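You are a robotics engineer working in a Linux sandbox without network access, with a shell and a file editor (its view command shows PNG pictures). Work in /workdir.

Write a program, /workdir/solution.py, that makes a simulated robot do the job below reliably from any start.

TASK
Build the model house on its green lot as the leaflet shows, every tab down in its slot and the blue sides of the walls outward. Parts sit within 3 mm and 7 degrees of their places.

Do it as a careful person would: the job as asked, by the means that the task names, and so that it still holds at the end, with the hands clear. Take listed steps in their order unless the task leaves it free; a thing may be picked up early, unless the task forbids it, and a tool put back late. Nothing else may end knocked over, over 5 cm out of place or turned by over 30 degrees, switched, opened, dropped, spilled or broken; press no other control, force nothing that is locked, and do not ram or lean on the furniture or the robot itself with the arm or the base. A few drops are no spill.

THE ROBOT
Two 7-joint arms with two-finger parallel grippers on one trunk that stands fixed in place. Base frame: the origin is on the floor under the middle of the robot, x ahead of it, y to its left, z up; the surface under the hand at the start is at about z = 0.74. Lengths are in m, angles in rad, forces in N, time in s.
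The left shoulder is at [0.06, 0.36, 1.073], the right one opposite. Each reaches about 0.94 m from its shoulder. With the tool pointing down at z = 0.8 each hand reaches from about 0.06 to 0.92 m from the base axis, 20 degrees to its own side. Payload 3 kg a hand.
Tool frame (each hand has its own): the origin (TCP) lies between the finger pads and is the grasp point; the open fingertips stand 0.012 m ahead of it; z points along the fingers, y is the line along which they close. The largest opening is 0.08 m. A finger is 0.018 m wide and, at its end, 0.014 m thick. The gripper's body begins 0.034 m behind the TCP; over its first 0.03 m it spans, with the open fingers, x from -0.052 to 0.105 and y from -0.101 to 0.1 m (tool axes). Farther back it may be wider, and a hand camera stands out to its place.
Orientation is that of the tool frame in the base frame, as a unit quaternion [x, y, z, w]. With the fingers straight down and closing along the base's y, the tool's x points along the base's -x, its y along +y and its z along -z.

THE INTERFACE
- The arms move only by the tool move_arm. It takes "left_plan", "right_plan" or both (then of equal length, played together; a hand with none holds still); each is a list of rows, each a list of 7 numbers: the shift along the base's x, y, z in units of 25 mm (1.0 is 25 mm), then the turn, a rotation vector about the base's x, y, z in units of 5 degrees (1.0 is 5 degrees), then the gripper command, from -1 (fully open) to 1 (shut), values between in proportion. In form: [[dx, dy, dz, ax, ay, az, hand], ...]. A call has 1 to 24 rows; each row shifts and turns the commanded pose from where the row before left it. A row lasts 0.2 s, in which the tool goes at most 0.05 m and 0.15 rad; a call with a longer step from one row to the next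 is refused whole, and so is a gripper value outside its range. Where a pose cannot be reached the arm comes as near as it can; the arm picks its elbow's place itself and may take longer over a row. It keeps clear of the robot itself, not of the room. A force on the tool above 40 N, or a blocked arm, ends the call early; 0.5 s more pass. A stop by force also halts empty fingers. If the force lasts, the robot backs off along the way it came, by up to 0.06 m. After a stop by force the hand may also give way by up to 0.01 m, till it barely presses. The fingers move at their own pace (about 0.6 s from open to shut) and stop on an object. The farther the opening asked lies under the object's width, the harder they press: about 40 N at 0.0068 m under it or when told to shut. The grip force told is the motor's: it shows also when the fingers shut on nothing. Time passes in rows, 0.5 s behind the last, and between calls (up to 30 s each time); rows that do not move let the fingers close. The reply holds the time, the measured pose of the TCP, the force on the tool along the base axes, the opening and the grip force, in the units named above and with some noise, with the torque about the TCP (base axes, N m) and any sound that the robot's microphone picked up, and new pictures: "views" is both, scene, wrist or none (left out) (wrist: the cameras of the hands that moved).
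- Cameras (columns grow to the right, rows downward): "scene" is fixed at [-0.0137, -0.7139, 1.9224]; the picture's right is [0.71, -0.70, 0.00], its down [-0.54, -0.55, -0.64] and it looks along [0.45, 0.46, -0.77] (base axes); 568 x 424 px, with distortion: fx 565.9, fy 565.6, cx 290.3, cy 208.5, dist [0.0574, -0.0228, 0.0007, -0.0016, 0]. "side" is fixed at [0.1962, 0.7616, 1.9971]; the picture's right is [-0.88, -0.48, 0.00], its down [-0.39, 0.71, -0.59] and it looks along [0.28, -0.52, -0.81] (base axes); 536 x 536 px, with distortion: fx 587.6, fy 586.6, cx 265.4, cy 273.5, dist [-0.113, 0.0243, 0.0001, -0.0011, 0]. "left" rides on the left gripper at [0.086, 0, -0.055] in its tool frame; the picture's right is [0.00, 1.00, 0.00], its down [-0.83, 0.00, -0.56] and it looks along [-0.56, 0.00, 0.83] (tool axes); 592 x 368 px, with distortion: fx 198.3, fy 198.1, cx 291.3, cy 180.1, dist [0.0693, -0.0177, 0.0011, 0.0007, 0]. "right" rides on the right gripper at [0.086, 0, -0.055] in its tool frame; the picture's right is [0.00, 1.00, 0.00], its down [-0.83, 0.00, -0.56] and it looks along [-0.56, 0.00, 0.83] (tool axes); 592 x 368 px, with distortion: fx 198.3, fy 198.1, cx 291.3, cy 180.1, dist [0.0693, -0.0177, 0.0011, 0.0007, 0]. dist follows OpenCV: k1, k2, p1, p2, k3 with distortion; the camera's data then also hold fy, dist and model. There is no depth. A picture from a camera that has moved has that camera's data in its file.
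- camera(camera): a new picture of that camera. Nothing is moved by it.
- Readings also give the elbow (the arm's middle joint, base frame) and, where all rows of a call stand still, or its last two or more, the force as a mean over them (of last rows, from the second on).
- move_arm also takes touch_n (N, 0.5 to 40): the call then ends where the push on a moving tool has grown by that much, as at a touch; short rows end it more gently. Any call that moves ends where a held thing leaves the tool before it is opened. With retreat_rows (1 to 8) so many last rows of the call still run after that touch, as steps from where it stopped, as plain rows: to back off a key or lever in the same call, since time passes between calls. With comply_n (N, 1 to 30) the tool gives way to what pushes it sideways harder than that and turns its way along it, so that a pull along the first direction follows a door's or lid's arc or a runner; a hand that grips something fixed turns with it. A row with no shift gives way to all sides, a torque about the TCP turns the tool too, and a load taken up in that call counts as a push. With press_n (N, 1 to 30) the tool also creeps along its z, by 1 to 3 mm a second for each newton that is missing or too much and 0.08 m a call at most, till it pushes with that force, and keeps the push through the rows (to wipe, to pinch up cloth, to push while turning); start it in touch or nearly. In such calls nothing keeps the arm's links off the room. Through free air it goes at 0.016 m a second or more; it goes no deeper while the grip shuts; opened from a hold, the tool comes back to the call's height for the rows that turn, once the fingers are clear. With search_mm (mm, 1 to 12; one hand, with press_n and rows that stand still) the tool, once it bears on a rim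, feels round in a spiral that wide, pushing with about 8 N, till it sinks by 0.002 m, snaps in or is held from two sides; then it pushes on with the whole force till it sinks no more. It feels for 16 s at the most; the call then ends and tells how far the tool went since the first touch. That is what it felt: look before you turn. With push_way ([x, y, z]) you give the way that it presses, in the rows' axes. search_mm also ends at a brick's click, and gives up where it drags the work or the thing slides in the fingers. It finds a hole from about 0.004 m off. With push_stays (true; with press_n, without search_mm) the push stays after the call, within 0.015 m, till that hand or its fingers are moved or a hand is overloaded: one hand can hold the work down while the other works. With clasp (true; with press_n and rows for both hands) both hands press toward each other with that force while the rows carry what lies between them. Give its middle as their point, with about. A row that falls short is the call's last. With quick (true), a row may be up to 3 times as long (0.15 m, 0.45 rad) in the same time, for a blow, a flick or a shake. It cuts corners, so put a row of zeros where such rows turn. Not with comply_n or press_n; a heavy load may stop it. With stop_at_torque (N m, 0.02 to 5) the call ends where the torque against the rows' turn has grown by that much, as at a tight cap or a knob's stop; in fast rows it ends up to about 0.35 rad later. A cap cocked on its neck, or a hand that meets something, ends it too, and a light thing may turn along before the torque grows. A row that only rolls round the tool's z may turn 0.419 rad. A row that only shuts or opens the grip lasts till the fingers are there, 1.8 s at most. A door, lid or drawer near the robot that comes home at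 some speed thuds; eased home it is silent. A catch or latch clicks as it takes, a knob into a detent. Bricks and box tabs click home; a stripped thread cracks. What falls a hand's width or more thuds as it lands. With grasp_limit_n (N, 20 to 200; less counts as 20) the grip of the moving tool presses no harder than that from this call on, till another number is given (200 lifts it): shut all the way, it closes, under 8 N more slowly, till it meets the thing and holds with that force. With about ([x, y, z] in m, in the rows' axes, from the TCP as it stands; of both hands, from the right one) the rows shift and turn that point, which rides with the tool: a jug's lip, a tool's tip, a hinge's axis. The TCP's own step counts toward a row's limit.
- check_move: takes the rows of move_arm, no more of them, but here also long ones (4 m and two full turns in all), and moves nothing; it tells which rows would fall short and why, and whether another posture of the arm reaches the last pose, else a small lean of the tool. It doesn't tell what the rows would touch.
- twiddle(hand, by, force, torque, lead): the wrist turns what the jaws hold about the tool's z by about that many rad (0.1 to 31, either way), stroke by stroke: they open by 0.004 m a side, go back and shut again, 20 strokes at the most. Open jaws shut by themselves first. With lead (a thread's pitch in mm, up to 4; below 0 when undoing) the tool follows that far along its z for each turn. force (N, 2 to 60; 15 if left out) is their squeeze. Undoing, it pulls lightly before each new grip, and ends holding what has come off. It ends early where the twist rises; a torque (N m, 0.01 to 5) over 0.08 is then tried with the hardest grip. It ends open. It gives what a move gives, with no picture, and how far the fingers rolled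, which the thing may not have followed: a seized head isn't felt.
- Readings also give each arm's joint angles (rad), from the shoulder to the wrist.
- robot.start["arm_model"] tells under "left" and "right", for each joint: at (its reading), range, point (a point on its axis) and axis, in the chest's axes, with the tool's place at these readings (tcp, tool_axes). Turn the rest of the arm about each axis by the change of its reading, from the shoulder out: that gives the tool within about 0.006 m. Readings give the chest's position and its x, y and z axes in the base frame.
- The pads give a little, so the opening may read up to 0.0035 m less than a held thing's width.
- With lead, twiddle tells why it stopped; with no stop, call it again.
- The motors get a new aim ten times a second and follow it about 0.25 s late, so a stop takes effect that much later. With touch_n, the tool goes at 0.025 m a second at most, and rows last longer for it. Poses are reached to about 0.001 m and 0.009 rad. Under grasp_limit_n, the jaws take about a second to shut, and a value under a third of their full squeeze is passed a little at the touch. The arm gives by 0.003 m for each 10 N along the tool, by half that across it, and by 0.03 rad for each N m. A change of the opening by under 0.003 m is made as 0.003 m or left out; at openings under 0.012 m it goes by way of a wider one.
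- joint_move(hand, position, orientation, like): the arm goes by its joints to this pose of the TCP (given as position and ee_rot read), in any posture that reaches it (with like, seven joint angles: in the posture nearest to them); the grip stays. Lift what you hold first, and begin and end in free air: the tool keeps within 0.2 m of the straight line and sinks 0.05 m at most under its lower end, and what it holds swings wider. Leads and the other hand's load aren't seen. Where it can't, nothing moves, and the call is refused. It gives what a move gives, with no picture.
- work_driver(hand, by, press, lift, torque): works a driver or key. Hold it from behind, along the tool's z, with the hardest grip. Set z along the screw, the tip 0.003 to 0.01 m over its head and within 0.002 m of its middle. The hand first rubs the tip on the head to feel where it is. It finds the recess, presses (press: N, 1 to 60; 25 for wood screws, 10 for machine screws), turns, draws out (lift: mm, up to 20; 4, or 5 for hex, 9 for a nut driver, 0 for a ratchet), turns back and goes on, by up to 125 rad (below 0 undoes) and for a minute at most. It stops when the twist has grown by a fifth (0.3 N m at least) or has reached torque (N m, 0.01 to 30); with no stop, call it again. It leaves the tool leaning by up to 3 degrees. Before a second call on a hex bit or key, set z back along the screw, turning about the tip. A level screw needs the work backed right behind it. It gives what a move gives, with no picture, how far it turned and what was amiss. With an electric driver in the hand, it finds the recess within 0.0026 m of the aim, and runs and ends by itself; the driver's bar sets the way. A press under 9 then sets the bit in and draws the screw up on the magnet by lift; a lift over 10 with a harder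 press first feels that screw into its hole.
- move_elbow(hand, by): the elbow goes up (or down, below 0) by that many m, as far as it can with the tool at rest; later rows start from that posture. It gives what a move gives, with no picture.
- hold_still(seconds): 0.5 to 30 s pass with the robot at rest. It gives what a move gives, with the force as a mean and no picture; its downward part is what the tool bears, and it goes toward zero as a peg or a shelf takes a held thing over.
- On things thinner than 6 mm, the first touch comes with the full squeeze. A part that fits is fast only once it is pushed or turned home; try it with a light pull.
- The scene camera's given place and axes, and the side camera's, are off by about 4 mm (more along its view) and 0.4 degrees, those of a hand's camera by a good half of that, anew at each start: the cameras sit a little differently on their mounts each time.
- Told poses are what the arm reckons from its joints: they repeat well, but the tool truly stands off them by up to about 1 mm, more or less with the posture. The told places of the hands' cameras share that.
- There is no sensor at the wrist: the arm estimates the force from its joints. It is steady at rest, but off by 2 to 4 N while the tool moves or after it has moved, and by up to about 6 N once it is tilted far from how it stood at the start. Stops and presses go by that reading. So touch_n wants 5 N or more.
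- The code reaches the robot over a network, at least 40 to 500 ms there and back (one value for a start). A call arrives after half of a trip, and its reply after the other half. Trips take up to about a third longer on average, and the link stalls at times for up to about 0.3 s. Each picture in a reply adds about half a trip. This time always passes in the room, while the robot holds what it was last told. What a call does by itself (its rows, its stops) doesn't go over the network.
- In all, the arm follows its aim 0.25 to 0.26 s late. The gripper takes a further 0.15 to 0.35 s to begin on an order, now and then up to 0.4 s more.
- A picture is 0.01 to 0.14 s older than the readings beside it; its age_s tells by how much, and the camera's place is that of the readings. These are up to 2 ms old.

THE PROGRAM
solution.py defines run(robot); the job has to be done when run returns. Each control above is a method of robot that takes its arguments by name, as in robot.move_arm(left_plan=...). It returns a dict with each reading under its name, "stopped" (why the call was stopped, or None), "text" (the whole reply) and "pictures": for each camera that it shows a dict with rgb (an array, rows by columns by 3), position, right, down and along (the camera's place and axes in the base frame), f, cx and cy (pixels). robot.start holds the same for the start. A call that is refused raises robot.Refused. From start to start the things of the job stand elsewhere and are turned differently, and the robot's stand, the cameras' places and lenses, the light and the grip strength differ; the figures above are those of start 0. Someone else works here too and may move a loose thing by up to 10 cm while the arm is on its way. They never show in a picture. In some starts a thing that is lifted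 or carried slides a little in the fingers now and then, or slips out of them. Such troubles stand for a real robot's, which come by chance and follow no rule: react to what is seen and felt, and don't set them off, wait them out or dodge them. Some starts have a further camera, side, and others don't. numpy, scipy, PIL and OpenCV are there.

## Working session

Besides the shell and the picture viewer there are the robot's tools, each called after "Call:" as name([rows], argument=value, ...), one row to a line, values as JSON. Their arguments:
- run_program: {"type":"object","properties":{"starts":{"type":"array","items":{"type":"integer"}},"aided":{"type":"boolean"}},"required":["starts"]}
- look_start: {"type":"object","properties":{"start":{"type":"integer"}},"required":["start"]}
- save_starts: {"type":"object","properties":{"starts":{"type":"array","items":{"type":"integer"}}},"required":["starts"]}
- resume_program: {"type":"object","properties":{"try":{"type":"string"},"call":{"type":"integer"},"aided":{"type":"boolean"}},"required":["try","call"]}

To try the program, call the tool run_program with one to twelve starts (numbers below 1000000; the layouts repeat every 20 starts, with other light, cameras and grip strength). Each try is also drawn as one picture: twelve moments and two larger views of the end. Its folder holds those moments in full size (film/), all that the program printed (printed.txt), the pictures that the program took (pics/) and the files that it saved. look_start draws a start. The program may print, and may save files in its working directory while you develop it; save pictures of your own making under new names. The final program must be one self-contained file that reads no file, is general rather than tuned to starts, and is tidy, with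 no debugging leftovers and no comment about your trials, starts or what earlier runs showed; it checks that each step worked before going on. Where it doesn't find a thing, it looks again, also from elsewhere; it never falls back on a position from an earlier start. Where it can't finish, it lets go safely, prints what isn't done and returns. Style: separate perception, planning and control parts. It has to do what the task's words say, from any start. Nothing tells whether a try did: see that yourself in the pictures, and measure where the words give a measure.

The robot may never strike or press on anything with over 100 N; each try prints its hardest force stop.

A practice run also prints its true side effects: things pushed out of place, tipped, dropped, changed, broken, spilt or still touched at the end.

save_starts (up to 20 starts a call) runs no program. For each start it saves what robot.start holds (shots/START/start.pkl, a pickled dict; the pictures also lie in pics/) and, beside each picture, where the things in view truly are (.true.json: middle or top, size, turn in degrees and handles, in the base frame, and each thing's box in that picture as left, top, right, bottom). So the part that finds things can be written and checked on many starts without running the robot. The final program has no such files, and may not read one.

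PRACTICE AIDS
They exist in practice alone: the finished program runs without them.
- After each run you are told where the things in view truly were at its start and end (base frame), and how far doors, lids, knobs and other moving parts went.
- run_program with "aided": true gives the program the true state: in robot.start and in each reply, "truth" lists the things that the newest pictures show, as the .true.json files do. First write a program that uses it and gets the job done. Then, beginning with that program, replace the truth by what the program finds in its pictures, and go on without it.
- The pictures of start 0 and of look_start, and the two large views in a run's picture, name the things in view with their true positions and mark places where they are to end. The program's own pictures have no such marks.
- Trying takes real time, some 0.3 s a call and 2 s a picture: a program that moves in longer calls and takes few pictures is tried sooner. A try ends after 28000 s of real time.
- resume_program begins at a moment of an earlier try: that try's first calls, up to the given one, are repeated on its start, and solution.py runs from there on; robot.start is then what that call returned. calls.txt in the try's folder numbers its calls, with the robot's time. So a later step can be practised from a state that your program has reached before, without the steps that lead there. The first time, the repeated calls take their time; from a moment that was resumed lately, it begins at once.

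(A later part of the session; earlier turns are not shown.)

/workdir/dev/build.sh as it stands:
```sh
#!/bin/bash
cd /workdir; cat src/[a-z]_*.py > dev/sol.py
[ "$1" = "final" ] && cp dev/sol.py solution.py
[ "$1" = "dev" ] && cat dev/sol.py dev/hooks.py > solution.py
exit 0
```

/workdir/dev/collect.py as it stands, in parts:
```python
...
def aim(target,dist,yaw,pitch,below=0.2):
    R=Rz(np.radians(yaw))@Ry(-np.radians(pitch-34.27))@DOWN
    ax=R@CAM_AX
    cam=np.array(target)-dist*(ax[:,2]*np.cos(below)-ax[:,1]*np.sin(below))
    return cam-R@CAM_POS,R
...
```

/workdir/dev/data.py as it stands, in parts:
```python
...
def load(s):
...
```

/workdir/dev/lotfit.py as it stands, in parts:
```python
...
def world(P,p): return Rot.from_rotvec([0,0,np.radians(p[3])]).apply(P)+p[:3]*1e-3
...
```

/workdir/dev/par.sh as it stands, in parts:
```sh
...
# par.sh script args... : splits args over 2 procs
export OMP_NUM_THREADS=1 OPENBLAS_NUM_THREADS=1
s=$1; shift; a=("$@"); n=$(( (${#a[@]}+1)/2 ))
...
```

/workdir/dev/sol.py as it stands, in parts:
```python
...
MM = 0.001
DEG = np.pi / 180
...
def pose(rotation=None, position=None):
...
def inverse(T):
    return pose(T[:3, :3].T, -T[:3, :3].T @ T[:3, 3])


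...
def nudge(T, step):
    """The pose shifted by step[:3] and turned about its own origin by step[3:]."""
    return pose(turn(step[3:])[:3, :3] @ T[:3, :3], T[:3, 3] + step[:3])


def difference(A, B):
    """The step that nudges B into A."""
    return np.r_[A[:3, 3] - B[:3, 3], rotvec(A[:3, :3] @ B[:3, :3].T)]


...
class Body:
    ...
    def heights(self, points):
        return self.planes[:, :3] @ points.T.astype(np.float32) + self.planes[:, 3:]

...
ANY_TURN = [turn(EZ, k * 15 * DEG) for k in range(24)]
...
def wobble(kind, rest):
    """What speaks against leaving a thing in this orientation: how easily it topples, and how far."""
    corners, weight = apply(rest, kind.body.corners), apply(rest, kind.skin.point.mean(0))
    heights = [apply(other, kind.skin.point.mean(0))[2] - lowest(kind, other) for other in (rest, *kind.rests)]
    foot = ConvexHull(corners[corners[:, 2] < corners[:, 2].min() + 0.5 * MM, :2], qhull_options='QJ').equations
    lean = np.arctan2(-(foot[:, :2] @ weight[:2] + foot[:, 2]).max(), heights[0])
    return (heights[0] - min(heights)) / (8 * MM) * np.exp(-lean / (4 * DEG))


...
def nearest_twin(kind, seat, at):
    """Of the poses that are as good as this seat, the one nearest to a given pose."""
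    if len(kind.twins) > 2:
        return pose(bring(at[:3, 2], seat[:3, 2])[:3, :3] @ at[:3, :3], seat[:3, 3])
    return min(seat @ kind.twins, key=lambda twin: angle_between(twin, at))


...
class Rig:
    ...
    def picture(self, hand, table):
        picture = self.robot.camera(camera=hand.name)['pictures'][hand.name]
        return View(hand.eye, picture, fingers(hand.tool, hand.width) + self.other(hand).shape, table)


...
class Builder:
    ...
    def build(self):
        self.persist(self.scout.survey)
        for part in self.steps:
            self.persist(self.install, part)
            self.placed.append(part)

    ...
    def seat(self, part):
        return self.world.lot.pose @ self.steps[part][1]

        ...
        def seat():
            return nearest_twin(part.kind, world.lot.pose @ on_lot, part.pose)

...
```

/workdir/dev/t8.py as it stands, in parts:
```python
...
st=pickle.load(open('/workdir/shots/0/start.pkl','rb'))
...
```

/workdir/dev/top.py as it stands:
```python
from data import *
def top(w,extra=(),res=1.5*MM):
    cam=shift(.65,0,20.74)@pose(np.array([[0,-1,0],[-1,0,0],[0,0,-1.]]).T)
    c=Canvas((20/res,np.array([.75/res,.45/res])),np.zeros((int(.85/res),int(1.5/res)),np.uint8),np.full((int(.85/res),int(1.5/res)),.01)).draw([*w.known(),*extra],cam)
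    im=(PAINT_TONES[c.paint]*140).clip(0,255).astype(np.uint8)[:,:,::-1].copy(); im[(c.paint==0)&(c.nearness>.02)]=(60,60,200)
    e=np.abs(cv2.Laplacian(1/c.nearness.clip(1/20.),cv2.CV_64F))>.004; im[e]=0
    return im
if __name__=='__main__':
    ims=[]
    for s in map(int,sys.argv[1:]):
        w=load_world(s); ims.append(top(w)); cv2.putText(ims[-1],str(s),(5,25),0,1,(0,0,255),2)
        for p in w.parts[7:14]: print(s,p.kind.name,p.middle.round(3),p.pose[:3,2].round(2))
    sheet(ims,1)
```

```bash
cd /workdir && python - <<'EOF'
p='src/d_planning.py'; s=open(p).read()
s=s.replace('''    foot = ConvexHull(corners[corners[:, 2] < corners[:, 2].min() + 0.5 * MM, :2], qhull_options='QJ').equations
    lean = np.arctan2(-(foot[:, :2] @ weight[:2] + foot[:, 2]).max(), heights[0])
''','''    foot = corners[corners[:, 2] < corners[:, 2].min() + 0.5 * MM] - weight
    lean = np.arctan2(max(min((foot @ spin[:3, 0]).max() for spin in ANY_TURN), 0), heights[0])
''')
open(p,'w').write(s)
EOF
cat > dev/hooks.py <<'EOF'


# ---- development hooks ----
import os as _os, time as _time, pickle as _pickle, traceback as _tb, functools as _ft
np.set_printoptions(precision=1, suppress=True, linewidth=200)
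_S = SimpleNamespace(log=None, depth=0, n=0, t=0.0, builder=None, truth=None, rec=None, npic=0)
def _log(*a):
    if _S.log: print('%4d %5.0f %4.0f %s%s' % (_S.n, _S.t, _time.process_time(), ' ' * _S.depth, ' '.join(map(str, a))), file=_S.log, flush=True)
def _mm(v): return np.round(np.asarray(v) * 1e3, 1)
def _six(d): return '%s %s' % (_mm(d[:3]), np.round(d[3:] / DEG, 1))
def _name(a):
    if isinstance(a, Thing): return a.kind.name
    if isinstance(a, Hand): return a.name
    if isinstance(a, float): return '%.3f' % a
    if isinstance(a, Exception): return repr(a)
    return ''
def _wrap(owner, name, after=None, before=None):
    f = getattr(owner, name) if not isinstance(owner, dict) else owner[name]
    @_ft.wraps(f)
    def g(*a, **k):
        pre = before(*a, **k) if before else None
        if not after: _log(name, *filter(None, map(_name, a)))
        _S.depth += 1
        try: r = f(*a, **k)
        finally: _S.depth -= 1
        if after:
            m = after(r, pre, *a, **k)
            if m: _log(name, m)
        return r
    if isinstance(owner, dict): owner[name] = g
    else: setattr(owner, name, g)
_TN = {'hall wall': 'notched hall wall', 'gable': 'gable wall', 'lot': 'model lot'}
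def _err(th):
    if not _S.truth or th.pose is None: return ''
    key = th.kind.name.split()[0]
    c = [t for t in _S.truth if key in t['name']]
    if not c: return ''
    t = min(c, key=lambda t: np.linalg.norm(th.middle - t['centre']))
    return 'ERR%s' % _mm(th.middle - t['centre'])
def _fit(f): return 'c%.1f e%.2f n%.0f %s' % (f.colour, f.edges, f.covered, 'ok' if f.good else 'BAD')
def _off(part):
    b = _S.builder
    if part not in b.steps or b.world.lot.pose is None: return ''
    s = nearest_twin(part.kind, b.seat(part), part.pose); d = difference(inverse(s) @ part.pose, np.eye(4))
    return 'seat ' + _six(d) if np.linalg.norm(d[:3]) < .1 else ''
def _tilt(T): return 'tilt%.0f' % (np.arccos(np.clip(-T[2, 2], -1, 1)) / DEG)
for _n in ('install', 'recover', 'press', 'set_aside', 'pick_up', 'hand_over', 'put_down', 'insert', 'withdraw', 'inspect'):
    if hasattr(Builder, _n): _wrap(Builder, _n)
for _n in ('survey', 'hunt', 'locate', 'sweep_table'): _wrap(Scout, _n)
_wrap(globals(), 'search', lambda r, p, kind, views, *a, **k: '%s v%d %s' % (kind.name, len(views), r and '%s at %s z%s %s' % (_fit(r[1]), _mm(r[0].middle).round(), np.round(r[0].pose[:3, 2] * 100), _err(r[0]))))
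_wrap(World, 'absent', lambda r, p, *a: r and str([t.kind.name for t in r]))
_wrap(World, 'calibrate', lambda r, p, w, views: ' | '.join(_six(difference(h.eye.mount, np.eye(4))) for h in _S.builder.rig.hands) + ' table %.1f %s' % (w.table.height * 1e3, _err(w.lot)))
_J = []
_wrap(globals(), 'judge', lambda r, p, *a: _J.__setitem__(slice(None), [r]))
_wrap(World, 'confirm', lambda r, p, w, part, *a: '%s %s %s %s' % (r, _fit(_J[0]), _six(difference(part.pose, p)), _err(part)), lambda w, part, *a: part.pose)
_wrap(World, 'fit_in_hand', lambda r, p, w, part, tool, *a, **k: '%s in tool %s %s' % (r, _six(difference(inverse(tool) @ part.pose, inverse(tool) @ p)), _err(part)), lambda w, part, *a, **k: part.pose)
_wrap(World, 'fit_with_lot', lambda r, p, w, part, f, own, others: 'part %s lot %s dlot %s %s slack %s' % (_fit(r[0]), _fit(r[1]), _six(difference(w.lot.pose, p)), _off(part), [_six(difference(v.slack, np.eye(4))) for v in others]), lambda w, *a: w.lot.pose)
_wrap(Transfer, 'pick', lambda r, p, t: r and '%s %s g%s o%.0f' % (r.arm.name, _tilt(t.part.pose @ r.grasp), _mm(r.grasp[:3, 3]), r.opening * 1e3) or 'NONE')
_wrap(Transfer, 'place', lambda r, p, t, arm, g, w: r and '%s %s k%d c%.1f' % (arm.name, _tilt(r.seat @ g), r.index, r.cost) or 'NONE')
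def _force(h): return np.array(h.rig.reading[h.name + '_force'])
_wrap(Hand, 'feel', lambda r, p, h, *st: '%s %s left %s F%s w%.1f' % (h.name, 'TOUCH' if r else '-', _six(difference(h.tool, st[-1][0])), _force(h), h.width * 1e3))
_wrap(Hand, 'grope', lambda r, p, h, *a: '%s F%s %s' % (_six(difference(h.tool, p)), _force(h), h.rig.reading['stopped']), lambda h, *a: h.tool)
_wrap(Hand, 'take', lambda r, p, h, *a: 'w%.1f F%s' % (h.width * 1e3, _force(h)))
_wrap(globals(), 'plan_route', lambda r, p, arm, *a: not r and arm.name + ' NONE')
_wrap(globals(), 'plan_view', lambda r, p, arm, *a: None)
_wrap(Builder, '__init__', lambda r, p, b, *a: setattr(_S, 'builder', b))
class _Robot:
    def __init__(s, robot):
        s.robot, s.start, s.Refused = robot, robot.start, robot.Refused
        s.keep('start', {}, robot.start)
    def keep(s, name, k, r):
        if r.get('truth'):
            _S.truth = r['truth']
        if _S.rec:
            q = dict(r); q.pop('text', None) if r.get('truth') else None
            q['pictures'] = {n: dict(p, rgb=cv2.imencode('.png', p['rgb'], [cv2.IMWRITE_PNG_COMPRESSION, 1])[1]) for n, p in (r.get('pictures') or {}).items() if name != 'start'}
            _pickle.dump((name, k, q), _S.rec); _S.rec.flush()
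    def __getattr__(s, name):
        def call(**k):
            r = getattr(s.robot, name)(**k); _S.n += 1; _S.t = r.get('t', _S.t)
            s.keep(name, k, r)
            if r.get('stopped'): _log('STOPPED', r['stopped'][:150])
            for line in r.get('text', '').split('\n'):
                if 'sound' in line.lower() or 'heard' in line.lower(): _log('SOUND', line[:100])
            return r
        return call
_run, _print = run, print
def _say(*a, **k):
    if 'file' not in k: _log('SAY', *a)
    _print(*a, **k)
print = _say
def run(robot, replay=None):
    _S.log = replay or open('log.txt', 'w'); _S.rec = None if replay else open('rec.pkl', 'wb')
    try: _run(_Robot(robot))
    except Exception: _log(_tb.format_exc()); _print(_tb.format_exc()[-600:])
    _print('calls', _S.n, 'sim', round(_S.t), 'cpu', round(_time.process_time()))
EOF
cat > dev/replay.py <<'EOF'
"""replay.py RUN: replays a recorded try through the current sources; use replay(run, stop_at) from scripts."""
import os,sys,pickle,types
os.environ['OMP_NUM_THREADS']=os.environ['OPENBLAS_NUM_THREADS']='1'
import cv2,numpy as np
class Stop(BaseException): pass
def records(run):
    f=open(f'/workdir/runs/{run}/rec.pkl','rb')
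    while True:
        try: name,k,r=pickle.load(f)
        except EOFError: return
        r.setdefault('text','')
        for p in r['pictures'].values(): p['rgb']=cv2.imdecode(p['rgb'],1)
        yield name,k,r
class Fake:
    class Refused(Exception): pass
    def __init__(s,run,stop): s.it=records(run); s.start=next(s.it)[2]; s.n=0; s.stop=stop
    def __getattr__(s,name):
        def call(**k):
            s.n+=1
            if s.n>s.stop: raise Stop
            n,kk,r=next(s.it,(None,)*3)
            if n!=name or set(kk)!=set(k): print('DIVERGED at',s.n,n,name); raise Stop
            return r
        return call
def module(run,own=True):
    m=types.ModuleType('m'); src=open(f'/workdir/runs/{run}/solution.py').read() if own else open('/workdir/dev/sol.py').read()+open('/workdir/dev/hooks.py').read()
    exec(compile(src,f'/workdir/runs/{run}/solution.py' if own else 'sol','exec'),m.__dict__); return m
def replay(m,run,stop=10**9,log=None):
    try: m.run(Fake(run,stop),log or open(os.devnull,'w'))
    except Stop: pass
    return m._S.builder
if __name__=='__main__':
    replay(module(sys.argv[1],len(sys.argv)<3),sys.argv[1],log=sys.stdout)
EOF
dev/build.sh dev
```

```text
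(no output)
```

Call:
run_program(starts=[3,6], aided=true)

```text
start 3: the program ran to its end; ended at 722 s after 277 calls; force stops 0; side effects: house back is still touched; picture: runs/010_start3/film.png
truly, at the start (base frame, m): model lot middle [0.558, 0.047, 0.751], turned 152.0 degrees; notched hall wall middle [0.72, 0.277, 0.778], turned 18.0 degrees; cross wall middle [0.709, 0.309, 0.778], turned 18.0 degrees; cross wall middle [0.699, 0.341, 0.778], turned 18.0 degrees; window wall middle [0.688, 0.373, 0.779], turned 18.0 degrees; door wall middle [0.677, 0.406, 0.779], turned 18.0 degrees; gable wall middle [0.667, 0.438, 0.793], turned 18.0 degrees; gable wall middle [0.656, 0.47, 0.793], turned 18.0 degrees; picket fence middle [0.646, 0.503, 0.764], turned 18.0 degrees; model chimney middle [0.665, -0.16, 0.804], turned -90.0 degrees; model porch middle [0.79, -0.086, 0.766], turned -15.0 degrees; model cypress middle [0.605, -0.343, 0.753], turned 28.0 degrees; model cypress middle [0.585, -0.278, 0.753], turned -100.0 degrees; model cherry tree middle [0.549, -0.165, 0.774], turned 122.0 degrees; model yard sign middle [0.789, -0.14, 0.768], turned 111.0 degrees; model roof middle [0.837, -0.311, 0.764], turned 88.0 degrees
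truly, at the end (base frame, m): model lot middle [0.558, 0.047, 0.751], turned 152.0 degrees; notched hall wall middle [0.553, 0.016, 0.783], turned -28.0 degrees; cross wall middle [0.581, 0.0, 0.783], turned -118.0 degrees; cross wall middle [0.525, 0.031, 0.783], turned -118.0 degrees; window wall middle [0.363, -0.176, 0.796], turned -77.0 degrees; door wall middle [0.677, 0.406, 0.779], turned 18.0 degrees; gable wall middle [0.667, 0.438, 0.793], turned 18.0 degrees; gable wall middle [0.656, 0.471, 0.793], turned 18.0 degrees; picket fence middle [0.646, 0.503, 0.764], turned 18.0 degrees; model chimney middle [0.665, -0.16, 0.804], turned -90.0 degrees; model porch middle [0.79, -0.086, 0.766], turned -15.0 degrees; model cypress middle [0.605, -0.343, 0.753], turned 28.0 degrees; model cypress middle [0.585, -0.278, 0.753], turned -100.0 degrees; model cherry tree middle [0.549, -0.165, 0.774], turned 122.0 degrees; model yard sign middle [0.789, -0.14, 0.768], turned 111.0 degrees; model roof middle [0.837, -0.311, 0.764], turned 88.0 degrees
setback: the cross wall does not go in
setback: the cross wall is not seated
setback: the window wall does not go in
setback: the window wall is not seated
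setback: the window wall or the lot has shifted
setback: the window wall is not seated
setback: the left hand could not reach its goal
setback: the left hand could not reach its goal
setback: the left hand could not reach its goal
setback: the left hand could not reach its goal
setback: the left hand could not reach its goal
setback: the left hand could not reach its goal
setback: the left hand could not reach its goal
setback: the left hand could not reach its goal
stopped: the left hand could not reach its goal
setback: the left hand could not reach its goal
setback: the left hand could not reach its goal
setback: the left hand could not reach its goal
setback: the left hand could not reach its goal
setback: the left hand could not reach its goal
setback: the left hand could not reach its goal
setback: the left hand could not reach its goal
setback: the left hand could not reach its goal
setback: the left hand could not reach its goal
setback: the left hand could not reach its goal
setback: the left hand could not reach its goal
setback: the left hand could not reach its goal
stopped: the left hand could not reach its goal
not done: window wall, door wall, gable, gable, porch, chimney, roof, cherry tree, cypress, cypress, sign, fence
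calls 277 sim 722 cpu 82

start 6: the program ran to its end; ended at 408 s after 171 calls; force stops 0; side effects: none; picture: runs/010_start6/film.png
truly, at the start (base frame, m): model lot middle [0.69, -0.1, 0.751], turned -90.0 degrees; notched hall wall middle [0.641, 0.108, 0.778], turned -11.0 degrees; cross wall middle [0.648, 0.141, 0.778], turned -11.0 degrees; cross wall middle [0.654, 0.175, 0.778], turned -11.0 degrees; window wall middle [0.661, 0.208, 0.779], turned -11.0 degrees; door wall middle [0.667, 0.241, 0.779], turned -11.0 degrees; gable wall middle [0.674, 0.275, 0.793], turned -11.0 degrees; gable wall middle [0.68, 0.308, 0.793], turned -11.0 degrees; picket fence middle [0.687, 0.341, 0.764], turned -11.0 degrees; model chimney middle [0.615, -0.31, 0.804], turned -90.0 degrees; model porch middle [0.49, -0.487, 0.766], turned 144.0 degrees; model cypress middle [0.849, -0.196, 0.753], turned 63.0 degrees; model cypress middle [0.549, -0.323, 0.753], turned 0.0 degrees; model cherry tree middle [0.514, -0.607, 0.774], turned -94.0 degrees; model yard sign middle [0.654, -0.45, 0.768], turned 90.0 degrees; model roof middle [0.78, -0.432, 0.764], turned -110.0 degrees
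truly, at the end (base frame, m): model lot middle [0.689, -0.101, 0.751], turned -90.0 degrees; notched hall wall middle [0.719, -0.091, 0.783], turned -90.0 degrees; cross wall middle [0.719, -0.059, 0.783], turned -180.0 degrees; cross wall middle [0.719, -0.123, 0.783], turned -180.0 degrees; window wall middle [0.771, -0.091, 0.785], turned 90.0 degrees; door wall middle [0.667, -0.091, 0.785], turned -90.0 degrees; gable wall middle [0.719, -0.004, 0.798], turned -180.0 degrees; gable wall middle [0.68, 0.308, 0.793], turned -11.0 degrees; picket fence middle [0.687, 0.341, 0.764], turned -11.0 degrees; model chimney middle [0.615, -0.31, 0.804], turned -90.0 degrees; model porch middle [0.49, -0.487, 0.766], turned 144.0 degrees; model cypress middle [0.849, -0.196, 0.753], turned 63.0 degrees; model cypress middle [0.549, -0.323, 0.753], turned 0.0 degrees; model cherry tree middle [0.514, -0.607, 0.774], turned -94.0 degrees; model yard sign middle [0.654, -0.45, 0.768], turned 90.0 degrees; model roof middle [0.78, -0.432, 0.764], turned -110.0 degrees
setback: the hall wall or the lot has shifted
setback: the cross wall or the lot has shifted
setback: the cross wall does not go in
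setback: the door wall cannot be made out in the fingers
setback: the door wall does not go in
stopped: row 1 steps farther than a row can; nothing moved
stopped: row 1 steps farther than a row can; nothing moved
not done: gable, gable, porch, chimney, roof, cherry tree, cypress, cypress, sign, fence
calls 169 sim 408 cpu 37
```

```bash
cd /workdir && cut -c1-230 runs/010_start6/log.txt
```

```text
   0     0    0 survey
   0     0    0  sweep_table
  12    10    2  search lot v8 c2.5 e0.76 n105038 ok at [691. -98. 751.] z[ -0.  -0. 100.] ERR[ 1.1  2.3 -0. ]
  12    10    6  search rack v8 c0.6 e0.65 n76895 ok at [667. 226. 748.] z[ -1.   1. 100.] 
  12    10    7  search strip v8 c2.7 e0.87 n25732 ok at [ 616. -433.  748.] z[ -0.  -0. 100.] 
  12    10    7  calibrate [ 1.  -1.2 -2.1] [-0.1  0.   0.1] | [-0.9  1.3  0.7] [0.1 0.  0.1] table 739.9 ERR[ 1.8  2.  -0.4]
  12    10    9  search roof v8 c2.7 e0.71 n20963 ok at [ 781. -430.  764.] z[ -1.  -0. 100.] ERR[1.3 1.9 0.1]
  12    10    9  search chimney v8 c1.2 e0.90 n4073 ok at [ 617. -308.  803.] z[ -0.  -0. 100.] ERR[ 1.9  1.6 -0.9]
  12    10   10  search porch v8 c2.2 e0.67 n1398 ok at [ 492. -486.  765.] z[ -0.   0. 100.] ERR[ 1.8  1.2 -0.8]
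  12    10   12  search cherry tree v8 c2.8 e0.77 n1422 ok at [ 516. -606.  771.] z[ -2.   1. 100.] ERR[ 2.2  0.7 -2.9]
  12    10   13  search cypress v8 c2.6 e0.82 n3587 ok at [ 552. -321.  752.] z[  1. 100.   0.] ERR[ 2.7  1.9 -1.3]
  12    10   15  search cypress v8 c2.3 e0.77 n1633 ok at [ 852. -194.  753.] z[ 89. -46.   0.] ERR[ 2.6  1.5 -0.1]
  12    10   16  search sign v8 c2.0 e0.72 n1164 ok at [ 656. -447.  768.] z[ -0.   0. 100.] ERR[ 1.7  2.7 -0.5]
  26    54   17  absent ['porch', 'roof', 'cherry tree', 'cypress']
  26    54   17  absent ['porch', 'roof', 'cherry tree', 'cypress']
  26    54   18  search porch v3 c-0.1 e0.16 n651 BAD at [ 622. -592.  805.] z[59. 77. 25.] ERR[ 131.8 -105.1   39.4]
  26    54   18  absent ['porch', 'roof', 'cherry tree', 'cypress']
  26    54   18  search roof v3 c2.9 e0.72 n10839 ok at [ 778. -428.  766.] z[  2.  -1. 100.] ERR[-2.   3.9  1.7]
  26    54   18  absent ['porch', 'cherry tree', 'cypress']
  26    54   20  search cherry tree v3 c0.0 e0.00 n0 BAD at [ 516. -606.  771.] z[ -2.   1. 100.] ERR[ 2.2  0.7 -2.9]
  26    54   20  absent ['porch', 'cherry tree', 'cypress']
  26    54   20  search cypress v3 c1.5 e0.75 n501 ok at [ 550. -327.  752.] z[ -1. 100.  -3.] ERR[ 0.5 -3.8 -0.6]
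  26    54   21  calibrate [-0.7 -1.1 -4.4] [0.1 0.2 0. ] | [-1.2  1.9  1.1] [0.3 0.  0.1] table 740.2 ERR[ 1.   0.8 -0.1]
  26    54   21 install hall wall
  26    54   21  locate hall wall
  30    66   21   absent ['cypress']
  30    66   21   absent ['cypress']
  30    66   21   search cypress v2 c0.0 e0.00 n0 BAD at [ 550. -327.  752.] z[ -1. 100.  -3.] ERR[ 0.5 -3.8 -0.6]
  30    66   21   search hall wall v2 c2.5 e0.76 n9477 ok at [641. 109. 780.] z[ -0.  -1. 100.] ERR[-0.3  0.9  2.4]
  30    66   22  pick right tilt1 g[ 0.  0. 46.] o22
  30    66   22  pick_up hall wall
  32    71   22   confirm True c2.8 e0.87 n2557 ok [ 0.   0.3 -1. ] [-0.3 -0.3 -0.1] ERR[-0.4  1.3  1.4]
  33    76   22   feel right - left [-1.1  0.4  1.4] [-0.  -0.1  0. ] F[-1.1 -1.5 -0.5] w22.4
  34    77   22   take w5.4 F[-1.1 -1.9 -0.4]
  35    79   22   feel right - left [-0.8  0.4  1.3] [-0.  -0.1  0. ] F[-2.2  1.5 -0.6] w5.4
  35    79   22  place right tilt0 k0 c0.1
  35    79   22  insert right
  37    84   22   absent ['cypress']
  37    84   22   absent ['cypress']
  37    84   22   search cypress v1 c1.2 e0.18 n3583 BAD at [ 710. -179.  874.] z[ -2. -74.  67.] ERR[-138.5   16.7  121.1]
  37    84   22    fit_with_lot part c3.0 e0.95 n4511 ok lot c2.7 e0.91 n75892 ok dlot [-1.9  2.3 -0.7] [ 0.  -0.2  0. ] seat [ 1.   1.  19.5] [-0.2  0.5  0.2] slack []
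  37    84   22   fit_in_hand True in tool [-1.1  0.   4.1] [ 0.1 -0.4  0.1] ERR[-0.7  3.  -1.5]
  37    84   22 SAY setback: the hall wall or the lot has shifted
  37    84   22 recover Setback('the hall wall or the lot has shifted')
  37    84   22 install hall wall
  37    84   22  place right tilt0 k0 c0.1
  37    84   22  insert right
  39    86   23    fit_with_lot part c3.0 e0.95 n4506 ok lot c2.7 e0.92 n73151 ok dlot [ 0. -0.  0.] [0. 0. 0.] seat [ 0.1 -1.1 23.4] [-0.1 -0.1  0.2] slack []
  39    86   23   fit_in_hand True in tool [ 0.   0.1 -0.4] [-0.  -0.2 -0. ] ERR[-0.9  2.1 -0.6]
  40    92   23   feel right - left [-0.4 -0.5  1.2] [-0. -0. -0.] F[ 1.5 -0.3 -0.3] w5.4
  44    96   23  fit_with_lot part c2.9 e0.94 n2458 ok lot c2.7 e0.93 n60735 ok dlot [ 0.   0.1 -0. ] [-0. -0. -0.] seat [-0.4 -0.6 -0.6] [-0.5  0.2  0. ] slack []
  44    96   23 install cross wall
  44    96   23  locate cross wall
  49   103   23   absent ['fence']
  49   103   23   absent ['fence']
  49   103   24   search fence v2 c0.8 e0.76 n377 ok at [677. 361. 776.] z[ -9. -12. -99.] ERR[-10.3  20.2  11.8]
  49   103   24   search cross wall v2 c1.3 e0.81 n5613 ok at [647. 142. 781.] z[ -0.  -0. 100.] ERR[-1.4  0.8  2.6]
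  49   103   24  pick right tilt0 g[-19.   0.  46.] o22
  49   103   24  pick_up cross wall
  51   109   24   confirm True c2.8 e0.90 n1792 ok [-1.9  1.  -0.4] [-0.2  0.2  0.2] ERR[-3.3  1.9  2.1]
  52   114   24   feel right - left [-0.9  0.5  1.6] [-0.3 -0.1 -0.3] F[-1.1  0.3 -1.2] w21.6
  53   115   24   take w5.4 F[-0.9  0.4 -1.3]
  54   117   24   feel right - left [-0.8 -0.6  1.6] [-0.3 -0.1 -0.2] F[ 0.1 -0.5 -0.6] w5.4
  54   117   24  place right tilt0 k1 c0.1
  54   117   24  insert right
  57   126   25    fit_with_lot part c1.9 e0.96 n2977 ok lot c2.8 e0.92 n60978 ok dlot [ 1.7 -2.5 -0.6] [0.2 0.1 0. ] seat [ 4.9 -3.1 58.5] [-0.3  0.4  0.1] slack []
  57   126   25   fit_in_hand True in tool [1.1 0.2 5. ] [-0.4 -0.4  0.1] ERR[ 0.8  0.6 -1.1]
  57   126   25 SAY setback: the cross wall or the lot has shifted
  57   126   25 recover Setback('the cross wall or the lot has shifted')
  57   126   25 install cross wall
  57   126   25  place right tilt0 k1 c0.1
  57   126   25  insert right
  59   129   25    fit_with_lot part c2.0 e0.96 n2896 ok lot c2.8 e0.91 n60072 ok dlot [-0.  -0.1 -0. ] [ 0.1 -0.  -0. ] seat [ 1.6  0.1 63. ] [0.2 0.1 0.1] slack []
  59   129   25   fit_in_hand True in tool [-0.1 -0.3  0.4] [-0.  -0.1 -0.1] ERR[ 1.2  0.4 -1.5]
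  61   140   25    STOPPED stopped in row 24 (right hand): the force on the tool changed by as much as was asked; the commanded pose now lies on the row's line, as far along as 
  61   140   25   feel right TOUCH left [-1.9 -0.3 25.3] [0.1 0.2 0.1] F[-1.2 -0.3  2.7] w5.4
  62   157   25   grope [ 2.8  0.7 -4.7] [-0.1  0.   1.8] F[1.  0.8 6.3] None
  63   162   25   feel right - left [-1.5  0.1 -4.7] [0.  0.1 1. ] F[-1.5  0.6 -1.3] w5.4
  63   162   25 SAY setback: the cross wall does not go in
  63   162   25 recover Setback('the cross wall does not go in')
  63   162   25 install cross wall
  63   162   25  place right tilt1 k1 c0.1
  63   162   25  insert right
  65   164   25   absent ['cross wall']
  65   164   25   absent ['cross wall']
  65   164   26   search cross wall v1 c1.2 e0.55 n167 ok at [655. 176. 778.] z[ -1.   1. 100.] ERR[1.  0.7 0. ]
  65   164   26    fit_with_lot part c1.9 e0.94 n4004 ok lot c2.8 e0.91 n61685 ok dlot [-0.1 -0.9  0.2] [-0.  0.  0.] seat [10.4 -0.5 64.9] [  0.6 -13.    0.9] slack []
  65   164   26   fit_in_hand True in tool [ 8.8  0.1 -7.3] [ 0.5 12.7  0. ] ERR[ 1.3  1.3 -2.1]
  66   168   26   feel right - left [-1.   1.3 -5.2] [-0.1 -0.1  0.9] F[-0.9  0.6  0.2] w5.4
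  67   168   26    fit_with_lot part c1.6 e0.91 n3948 ok lot c2.8 e0.91 n54712 ok dlot [-0.1 -0.1  0.4] [0.  0.1 0. ] seat [ 0.8 -0.8 56.3] [0.1 0.6 1.2] slack []
  67   168   26   fit_in_hand True in tool [-0.  -0.2  0. ] [-0.1 -0.4 -0.3] ERR[ 1.7  1.3 -1.7]
  70   184   26    STOPPED stopped in row 18 (right hand): the force on the tool changed by as much as was asked; the commanded pose now lies on the row's line, as far along as 
  70   184   26   feel right TOUCH left [0.4 0.4 0.4] [-0.2  0.1  1. ] F[0.3 1.  0. ] w5.4
  74   187   27  fit_with_lot part c2.1 e0.82 n1970 ok lot c2.7 e0.89 n61741 ok dlot [0.  0.2 0.4] [-0.1  0.  -0. ] seat [ 0.2 -0.1 -0.2] [-0.1  0.1  0.4] slack []
  74   187   27 install cross wall
  74   187   27  locate cross wall
  79   194   27   absent ['cross wall']
  79   194   27   absent ['cross wall']
  79   194   27   search cross wall v2 c1.3 e0.84 n2404 ok at [721. -58. 783.] z[  0.  -0. 100.] ERR[ 1.8  1.1 -0.3]
  79   194   27   search cross wall v2 c1.5 e0.80 n6628 ok at [653. 176. 780.] z[  0.  -1. 100.] ERR[-0.9  0.5  2.3]
  79   194   27  pick right tilt1 g[19.  0. 50.] o22
  79   194   27  pick_up cross wall
  81   197   27   confirm True c2.7 e0.92 n1747 ok [-1.7  0.3 -0.5] [-0.5  0.  -0.3] ERR[-2.5  0.9  1.9]
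  82   202   27   feel right - left [-1.3  0.   0.2] [ 0.   0.1 -0.2] F[-1.5  0.7 -0.4] w21.6
  83   204   27   take w5.2 F[-1.6  0.9 -0.2]
  84   206   27   feel right - left [-0.8 -0.2  0.1] [ 0.   0.1 -0.2] F[-1.4 -0.6 -1.6] w5.2
  84   206   27  place right tilt0 k0 c0.1
  84   206   27  insert right
  87   215   28    fit_with_lot part c1.9 e0.95 n2867 ok lot c2.8 e0.89 n57571 ok dlot [-0.2 -0.1 -0.5] [-0. -0.  0.] seat [-2.5 -0.6 59.5] [0.1 0.3 0.2] slack []
  87   215   28   fit_in_hand True in tool [1.2 0.2 3.6] [-0.3  0.1 -0.1] ERR[ 1.3  1.1 -1.8]
  88   217   28   feel right - left [-1.7  0.3  0.6] [ 0.1  0.2 -0.2] F[-1.   1.1  0.6] w5.2
  89   217   28    fit_with_lot part c1.8 e0.96 n2826 ok lot c2.8 e0.90 n56257 ok dlot [0.  0.1 0.1] [-0.  0. -0.] seat [-1.9  0.5 62.8] [ 0.1  0.2 -0.3] slack []
  89   217   28   fit_in_hand True in tool [ 0.1  0.2 -0.3] [0.  0.  0.1] ERR[ 1.9  1.3 -1.4]
  92   232   28   feel right - left [-0.3 -0.   1.5] [ 0.2 -0.1 -0.4] F[ 3.2 -0.2  2.7] w5.2
  96   236   28  fit_with_lot part c2.4 e0.99 n1684 ok lot c2.7 e0.89 n62946 ok dlot [ 0.3 -0.3 -0.1] [ 0.1 -0.   0. ] seat [-0.   0.2 -0.3] [ 0.1 -0.2 -0.2] slack []
  96   236   28 install window wall
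  96   236   28  locate window wall
 102   250   29   absent ['fence']
 102   250   29   absent ['fence']
 102   250   30   search fence v2 c2.4 e0.57 n1722 ok at [678. 340. 783.] z[-65. -10.  75.] ERR[-8.9 -1.  19.4]
 102   250   30   search window wall v2 c2.5 e0.83 n12713 ok at [661. 208. 781.] z[ -0.   1. 100.] ERR[0.  0.5 2. ]
 102   250   30  pick right tilt15 g[-16.    0.   52.9] o22
 102   250   30  pick_up window wall
 105   261   30   confirm True c2.9 e0.92 n2295 ok [ 0.6  0.1 -0.5] [ 0.5 -0.5  0.1] ERR[0.4 0.3 1.5]
 106   266   30   feel right - left [-1.   0.5 -0.4] [-0.1  0.3 -0.4] F[-0.7  1.6 -0.8] w21.6
 107   267   30   take w5.4 F[-0.9  2.  -0.9]
 108   269   30   feel right - left [-0.7  0.5 -0.4] [ 0.3  0.  -0.4] F[ 0.4  0.9 -0.9] w5.4
 108   269   30  place right tilt15 k0 c0.8
 108   269   30  insert right
 113   281   31   absent ['cypress']
 113   281   31   absent ['cypress']
 113   281   31   search cypress v2 c1.6 e0.90 n221 ok at [ 549. -325.  753.] z[  2. 100.   0.] ERR[ 0.3 -2.1 -0.1]
 113   281   31    fit_with_lot part c2.9 e0.90 n5231 ok lot c2.1 e0.78 n54908 ok dlot [-1.8  0.4  0.5] [-0.1 -0.  -0.1] seat [  1.4 -14.8  20.1] [-0.2  0.5 -0.2] slack ['[-0.8 -1.  -1.2] [ 0.1 -0.2 -0. ]']
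 113   281   31   fit_in_hand True in tool [-0.8 -0.1  1.5] [0.  0.6 0. ] ERR[-0.1  2.6 -0.2]
 115   288   31   feel right - left [-0.5  1.6  1.4] [ 0.1 -0.1 -0.1] F[-1.2  1.9  5.3] w5.4
 120   292   32  fit_with_lot part c2.0 e0.93 n3426 ok lot c2.4 e0.90 n65312 ok dlot [0.1 1.9 0.6] [ 0.1 -0.1 -0. ] seat [-0.1  0.1  0.1] [-0. -0. -0.] slack ['[-0.7 -0.4 -2.4] [ 0.2 -0.3  0. ]']
 120   292   32 install door wall
 120   292   32  locate door wall
 127   309   32   absent ['fence']
 127   309   32   absent ['fence']
 127   309   32   search fence v2 c2.7 e0.67 n1080 ok at [689. 343. 760.] z[ -4. -13.  99.] ERR[ 2.4  2.1 -3.6]
 127   309   33   search door wall v2 c2.0 e0.84 n13246 ok at [667. 242. 781.] z[  0.   1. 100.] ERR[-0.1  1.4  2.2]
 127   309   33  pick left tilt0 g[-55.   0.  49.] o15
 127   309   33  pick_up door wall
 129   313   33   confirm True c2.8 e0.96 n1330 ok [ 0.5 -0.3 -0.4] [0.6 0.5 0. ] ERR[0.6 0.9 1.8]
 130   318   33   feel left - left [-0.  -2.6  1.1] [ 0.3 -0.4 -0.2] F[1.  0.1 0.6] w15.2
 131   319   33   take w5.4 F[1.4 0.4 1.7]
 132   321   33   feel left - left [ 0.1 -2.   0.6] [ 0.4  0.  -0.2] F[ 0.7  1.4 -1.3] w5.4
 132   321   33  place left tilt0 k0 c0.1
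 132   321   33  insert left
 135   327   33   absent ['chimney']
 135   327   33   absent ['chimney']
 135   327   34   search chimney v1 c1.8 e0.78 n274 ok at [ 766. -192.  817.] z[-49.  86.  17.] ERR[151.2 117.6  13.3]
 135   327   34    fit_with_lot part c2.7 e0.93 n1366 ok lot c2.4 e0.54 n49265 BAD dlot [0. 0. 0.] [-0. -0. -0.] seat [  0.8 -12.7  20.9] [ 0.4  1.  -0.1] slack []
 135   327   34   fit_in_hand False in tool [1.2 0.7 2. ] [-0.1  1.2  0. ] ERR[0.2 0.6 0.2]
 135   327   34 SAY setback: the door wall cannot be made out in the fingers
 135   327   34 recover Setback('the door wall cannot be made out in the fingers')
 135   327   34 install door wall
 135   327   34  place left tilt0 k0 c0.1
 135   327   34  insert left
 137   330   34    fit_with_lot part c2.8 e0.92 n1395 ok lot c2.6 e0.93 n48131 ok dlot [ 1.5 -3.2 -0.2] [-0.1  0.1  0.1] seat [ -2.8 -14.   20.1] [ 0.3  1.5 -0.1] slack []
 137   330   34   fit_in_hand True in tool [1.1 0.8 2.2] [ 0.1  1.4 -0. ] ERR[ 0.5 -0.1  0.3]
 138   336   34    STOPPED stopped in row 24 (left hand): the force on the tool changed by as much as was asked; the commanded pose now lies on the row's line, as far along as t
 138   336   34   feel left TOUCH left [ 0.5 -1.7 10.3] [ 0.1 -0.2 -0.2] F[1.2 0.5 0.5] w5.4
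 139   346   34    STOPPED stopped in row 2 (left hand): it sank and bears again, or is held from two sides; the commanded pose is now the measured one
 139   346   34   grope [-5.7  3.6 -3.4] [-1.1 -2.3 -0.5] F[ 6.  -0.4  0.6] stopped in row 2 (left hand): it sank and bears again, or is held from two sides; the commanded pose is now the measured one
 140   349   34   feel left - left [-2.2 -1.1 -1.1] [ 0.1  0.7 -0.2] F[ 2.   0.  -1.1] w5.4
 140   349   34 SAY setback: the door wall does not go in
 140   349   34 recover Setback('the door wall does not go in')
 140   349   34 install door wall
 140   349   34  place left tilt1 k0 c0.1
 140   349   34  insert left
 142   351   35    fit_with_lot part c2.8 e0.89 n1286 ok lot c2.7 e0.92 n52070 ok dlot [-0.8 -0.1 -0. ] [0.  0.1 0.1] seat [  3.1 -16.4  26.4] [-0.6 -3.4 -0.1] slack []
 142   351   35   fit_in_hand True in tool [-3.   0.2 -5.2] [-0.1 -3.5  0.1] ERR[ 0.8 -0.2 -0.4]
 143   354   35   feel left - left [-2.  -0.8 -0.9] [ 0.3  0.6 -0.1] F[ 1.1  0.3 -0.3] w5.4
 144   354   35    fit_with_lot part c2.7 e0.85 n1207 ok lot c2.7 e0.93 n48978 ok dlot [ 0.3 -0.2 -0.3] [ 0.1 -0.  -0. ] seat [  0.5 -16.9  20.3] [-0.7  0.7 -0. ] slack []
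 144   354   35   fit_in_hand True in tool [-0.2  0.   0.9] [ 0.   0.5 -0. ] ERR[ 0.6  0.5 -0.8]
 145   358   35    STOPPED stopped in row 20 (left hand): the force on the tool changed by as much as was asked; the commanded pose now lies on the row's line, as far along as t
 145   358   35   feel left TOUCH left [-1.6 -0.4 12.2] [ 0.   0.6 -0. ] F[0.1 0.5 1.2] w5.4
 146   363   35    STOPPED stopped in row 2 (left hand): it sank and bears again, or is held from two sides; the commanded pose is now the measured one
 146   363   35   grope [ 0.9 -1.1 -8.7] [ 0.2 -0.6 -0. ] F[0.8 0.2 2. ] stopped in row 2 (left hand): it sank and bears again, or is held from two sides; the commanded pose is now the measured one
 150   367   35  fit_with_lot part c2.4 e0.97 n1371 ok lot c2.6 e0.96 n40299 ok dlot [-0.3  0.1 -0.2] [0. 0. 0.] seat [ 0.1 -0.5  0.1] [-0.1 -0.   0. ] slack []
 150   367   35 install gable
 150   367   35  locate gable
 155   375   36   search gable v2 c2.7 e0.78 n7623 ok at [675. 274. 794.] z[ -1.   1. 100.] ERR[ 1.1 -0.8  0.5]
 155   375   36  pick left tilt1 g[ 0.  0. 75.] o22
 155   375   36  pick_up gable
 157   380   36   confirm True c2.9 e0.98 n1284 ok [-0.3  0.8 -0.1] [ 0.4 -0.  -0. ] ERR[ 0.8 -0.2  0.4]
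 158   385   36   feel left - left [0.2 0.4 0.2] [-0.  -0.1 -0.1] F[1.8 0.1 0.6] w21.9
 159   386   36   take w5.5 F[1.8 0.  0.6]
 160   388   36   feel left - left [0.4 0.8 0. ] [-0.  -0.1 -0.1] F[ 1.3  0.5 -0.8] w5.5
 160   388   36  place left tilt0 k0 c0.2
 160   388   36  insert left
 163   396   36   absent ['chimney']
 163   396   36   absent ['chimney']
 163   396   37   search chimney v1 c2.0 e0.91 n607 ok at [ 616. -310.  804.] z[ -0.  -0. 100.] ERR[1.3 0.2 0.1]
 163   396   37    fit_with_lot part c2.8 e0.95 n1723 ok lot c2.0 e0.75 n24193 ok dlot [-0.7 -0.2 -0.4] [0.  0.3 0.1] seat [ -2.2 -14.9  21.8] [-0.5  1.3  0.3] slack []
 163   396   37   fit_in_hand True in tool [1.7 0.  0.9] [ 0.3  1.  -0.2] ERR[-0.3 -0.9  0.4]
 165   404   37   feel left - left [ 0.2 -0.3  1.8] [-0.2 -0.3 -0.1] F[-1.1  1.1  5.3] w5.5
 169   408   37  fit_with_lot part c1.9 e0.96 n1311 ok lot c2.0 e0.83 n28242 ok dlot [-0.7 -0.8 -0.6] [-0.  -0.3  0. ] seat [-0.3  0.1  1.7] [-0.1 -0.1 -0.1] slack []
 169   408   37  press gable
 169   408   37 SAY stopped: row 1 steps farther than a row can; nothing moved
 169   408   37 withdraw
 169   408   37 SAY stopped: row 1 steps farther than a row can; nothing moved
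 169   408   37 SAY not done: gable, gable, porch, chimney, roof, cherry tree, cypress, cypress, sign, fence
```

```bash
cd /workdir && ls -l --time-style=full-iso runs/010_start6/pics/*.png | awk '{print substr($7,1,8), $9}' | sed -n '5,60p' | awk '{printf "%s %s; ", $1, substr($2,22)}'; echo; cd dev; cat > t9.py <<'EOF'
from replay import *
from sol import *
np.set_printoptions(precision=2,suppress=True,linewidth=170)
def tool_of(rd,h): return pose(Rotation.from_quat(rd[h+'_ee_rot']).as_matrix(),rd[h+'_position'])
it=records(sys.argv[1]); r0=next(it)[2]; aim={h:tool_of(r0,h) for h in('left','right')}
for n,(name,k,r) in enumerate(it,1):
    if n>int(sys.argv[3]): break
    if name!='move_arm': continue
    for h in aim:
        if h+'_plan' in k:
            for row in k[h+'_plan']: aim[h]=nudge(aim[h],np.r_[np.array(row[:3])*.025,np.array(row[3:6])*5*DEG])
            d=difference(tool_of(r,h),aim[h])
            if n>=int(sys.argv[2]): print(n,h[0],len(k[h+'_plan']),d[:3]*1e3,d[3:]/DEG,np.array(k[h+'_plan'][0]),r['stopped'] or '')
            if r['stopped']: aim[h]=tool_of(r,h)
EOF
python t9.py 010_start6 0 64
```

```text
00:00:00 002_left.png; 00:00:00 003_right.png; 00:00:00 005_left.png; 00:00:00 006_right.png; 00:00:00 009_left.png; 00:00:00 010_right.png; 00:00:00 012_left.png; 00:00:00 013_right.png; 00:00:00 017_left.png; 00:00:00 020_left.png; 00:00:00 023_left.png; 00:00:00 027_right.png; 00:00:00 029_right.png; 00:00:00 032_right.png; 00:00:00 035_right.png; 00:00:00 037_right.png; 00:00:00 040_right.png; 00:00:00 047_right.png; 00:00:00 049_right.png; 00:00:00 055_right.png; 00:00:00 059_right.png; 00:00:00 061_right.png; 00:00:00 064_right.png; 00:00:00 072_right.png; 00:00:00 074_right.png; 00:00:00 082_right.png; 00:00:00 085_right.png; 00:00:00 093_right.png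; 00:00:00 097_right.png; 00:00:00 099_right.png; 00:00:00 101_right.png; 00:00:00 109_right.png; 00:00:00 111_right.png; 00:00:00 119_right.png; 00:00:00 123_right.png; 00:00:00 126_left.png; 00:00:00 130_right.png; 00:00:00 138_right.png; 00:00:00 139_left.png; 00:00:00 146_right.png; 00:00:00 147_left.png; 00:00:00 151_right.png; 00:00:00 155_left.png; 00:00:00 157_left.png; 00:00:00 164_left.png; 00:00:00 166_left.png; 00:00:00 172_left.png; 00:00:00 174_left.png; 00:00:00 181_left.png; 00:00:00 184_left.png; 00:00:00 186_left.png; 00:00:00 188_left.png; 00:00:00 195_left.png; 00:00:00 202_left.png; 
1 l 6 [-0.37  0.2   0.16] [-0.23 -0.2   0.01] [-1.41  0.65  0.36  0.    0.29  0.   -1.  ] 
1 r 6 [-0.47  0.4  -0.14] [-0.    0.15 -0.  ] [-0.79  1.55 -0.37  0.01  0.24 -0.04 -1.  ] 
4 l 7 [-0.07  0.    0.66] [ 0.24 -0.31  0.1 ] [ 1.6   0.    0.    0.01 -0.07  0.1  -1.  ] 
4 r 7 [ 0.13  0.   -0.04] [-0.24 -0.09 -0.22] [ 1.6   0.    0.   -0.01 -0.07 -0.1  -1.  ] 
7 l 8 [-0.07  0.2   0.26] [-0.11 -0.2   0.12] [ 0.    1.66  0.   -0.   -0.06 -0.03 -1.  ] 
7 r 8 [0.33 0.1  0.36] [-0.02  0.04 -0.34] [ 0.   -1.66  0.    0.   -0.06  0.03 -1.  ] 
10 l 7 [-0.17 -0.4  -0.84] [-0.11 -0.09  0.12] [-1.6   0.    0.   -0.01 -0.07 -0.05 -1.  ] 
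10 r 7 [ 0.33  0.7  -0.64] [-0.13 -0.2  -0.22] [-1.6   0.    0.    0.01 -0.07  0.05 -1.  ] 
13 r 4 [ 0.2  0.3 -0.1] [ 0.11  0.11 -0.11] [-1.06 -0.53  0.85  0.01 -0.49  0.1  -1.  ] 
14 l 15 [-0.47 -1.03  0.79] [-0.24  0.04  0.22] [ 0.67 -1.55 -0.38 -0.08 -0.25 -0.46 -1.  ] 
16 l 14 [-0.56 -0.68  0.3 ] [ 0.08  0.14 -0.06] [ 0.13  0.12 -0.02 -0.01  0.28 -1.62 -1.  ] 
18 l 22 [ 0.13 -1.29  0.5 ] [0.07 0.03 0.15] [-0.1  -0.13  0.    0.61  0.22  1.48 -1.  ] 
20 l 17 [-0.6 -1.9  0.8] [ 0.23 -0.11 -0.11] [-0.74  1.55  0.51  0.13  0.63 -1.42 -1.  ] 
21 r 14 [-0.27  1.22 -0.21] [ 0.07  0.36 -0.11] [ 0.96  1.26 -0.61  0.03 -0.14  0.67 -1.  ] 
23 r 16 [-0.09  0.51  0.2 ] [-0.32  0.1   0.17] [ 0.15 -0.09 -0.02 -0.05  0.32  1.59 -1.  ] 
25 r 11 [0.41 1.12 0.29] [ 0.06 -0.33 -0.22] [-0.07  0.16  0.03 -0.1  -0.58  1.41 -1.  ] 
27 r 11 [-0.14  0.94  0.73] [-0.2   0.44  0.05] [-0.18  0.66  0.03  0.19 -0.02 -1.52 -1.  ] 
29 r 16 [0.15 0.84 0.87] [ 0.11  0.02 -0.  ] [-0.07  0.06  0.01 -0.61  0.04 -1.51 -1.  ] 
31 r 20 [-0.58 -0.05  1.52] [-0.18 -0.12 -0.15] [ 0.03 -0.   -0.14 -0.28  0.07  1.6   0.45] 
33 r 20 [-1.11  0.43  1.37] [-0.04 -0.15  0.02] [-0.01  0.02 -0.28 -0.03 -0.03 -0.01  0.45] 
34 r 1 [-1.01  0.33  1.47] [-0.17 -0.25  0.02] [0. 0. 0. 0. 0. 0. 1.] 
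35 r 7 [-0.81  0.43  1.27] [-0.04 -0.15  0.02] [0.   0.   0.09 0.   0.   0.   1.  ] 
36 r 19 [-0.67  0.15  1.05] [0.17 0.2  0.26] [0.  0.  0.8 0.  0.  0.  1. ] 
38 r 6 [-0.86  0.16  1.1 ] [-0.27  0.06  0.17] [0.  0.  0.8 0.  0.  0.  1. ] 
40 r 23 [-0.43 -0.45  1.24] [-0.01 -0.01 -0.  ] [ 0.01  0.01 -0.09 -0.03 -0.    0.    1.  ] 
41 r 1 [-0.73 -0.25  1.04] [-0.01 -0.01 -0.  ] [0.   0.   0.   0.   0.   0.   0.62] 
42 r 3 [-0.65 -0.17  1.04] [-0.01 -0.01 -0.  ] [0.   0.   0.24 0.   0.   0.   0.62] 
43 r 3 [-1.21 -0.19  0.54] [-0.01 -0.01  0.16] [0.   0.01 0.66 0.   0.   0.   0.62] 
45 r 2 [-0.41  0.81  0.69] [-0.01 -0.01 -0.  ] [0.   0.   0.24 0.   0.   0.   0.62] 
46 r 6 [-0.71  0.39  0.78] [-0.28  0.   -0.1 ] [-0.5   1.58  0.39  0.81  0.19  0.59 -0.98] 
48 r 14 [-0.63  0.65  0.98] [ 0.13  0.05 -0.09] [-0.12  0.09  0.   -0.48  0.17 -1.57 -0.98] 
50 r 22 [-0.33 -0.13  0.7 ] [-0.19 -0.2   0.03] [ 0.03  0.01 -0.13 -0.57  0.3   1.49  0.45] 
52 r 20 [-0.87  0.47  1.59] [-0.3  -0.14 -0.29] [-0.03  0.03 -0.27 -0.02  0.02  0.02  0.45] 
53 r 1 [-0.87  0.47  1.69] [-0.3  -0.14 -0.18] [0. 0. 0. 0. 0. 0. 1.] 
54 r 7 [-0.77 -0.63  1.59] [-0.3  -0.14 -0.18] [0.   0.   0.09 0.   0.   0.   1.  ] 
55 r 24 [-1.76  0.51  0.99] [-0.09 -0.26  0.03] [0.  0.  0.8 0.  0.  0.  1. ] 
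56 r 15 [-1.99  0.32  0.95] [0.01 0.06 0.18] [ 0.15 -0.27  0.    0.    0.   -1.13  1.  ] 
58 r 6 [-1.77  0.29  1.43] [-0.21 -0.04  0.06] [0.  0.  0.8 0.  0.  0.  1. ] 
60 r 24 [-2.04 -0.04  1.1 ] [0.12 0.21 0.12] [-0.    0.01 -0.06  0.    0.02 -0.01  1.  ] 
61 r 24 [-1.94 -0.22  7.5 ] [0.12 0.21 0.12] [ 0.    0.   -0.04 -0.   -0.    0.    1.  ] stopped in row 24 (right hand): the force on the tool changed by as much as was asked; the commanded pose now lies on the row's line, as far along as the tool got
62 r 2 [ 2.8  0.7 -4.7] [-0.1   0.    1.83] [0. 0. 0. 0. 0. 0. 1.] 
63 r 19 [ 1.3   0.8  -9.35] [-0.1   0.12  2.86] [0.  0.  0.1 0.  0.  0.  1. ] 
64 r 6 [ 1.26  0.73 -9.25] [-0.1   0.34  2.87] [0.  0.  0.8 0.  0.  0.  1. ] 
```

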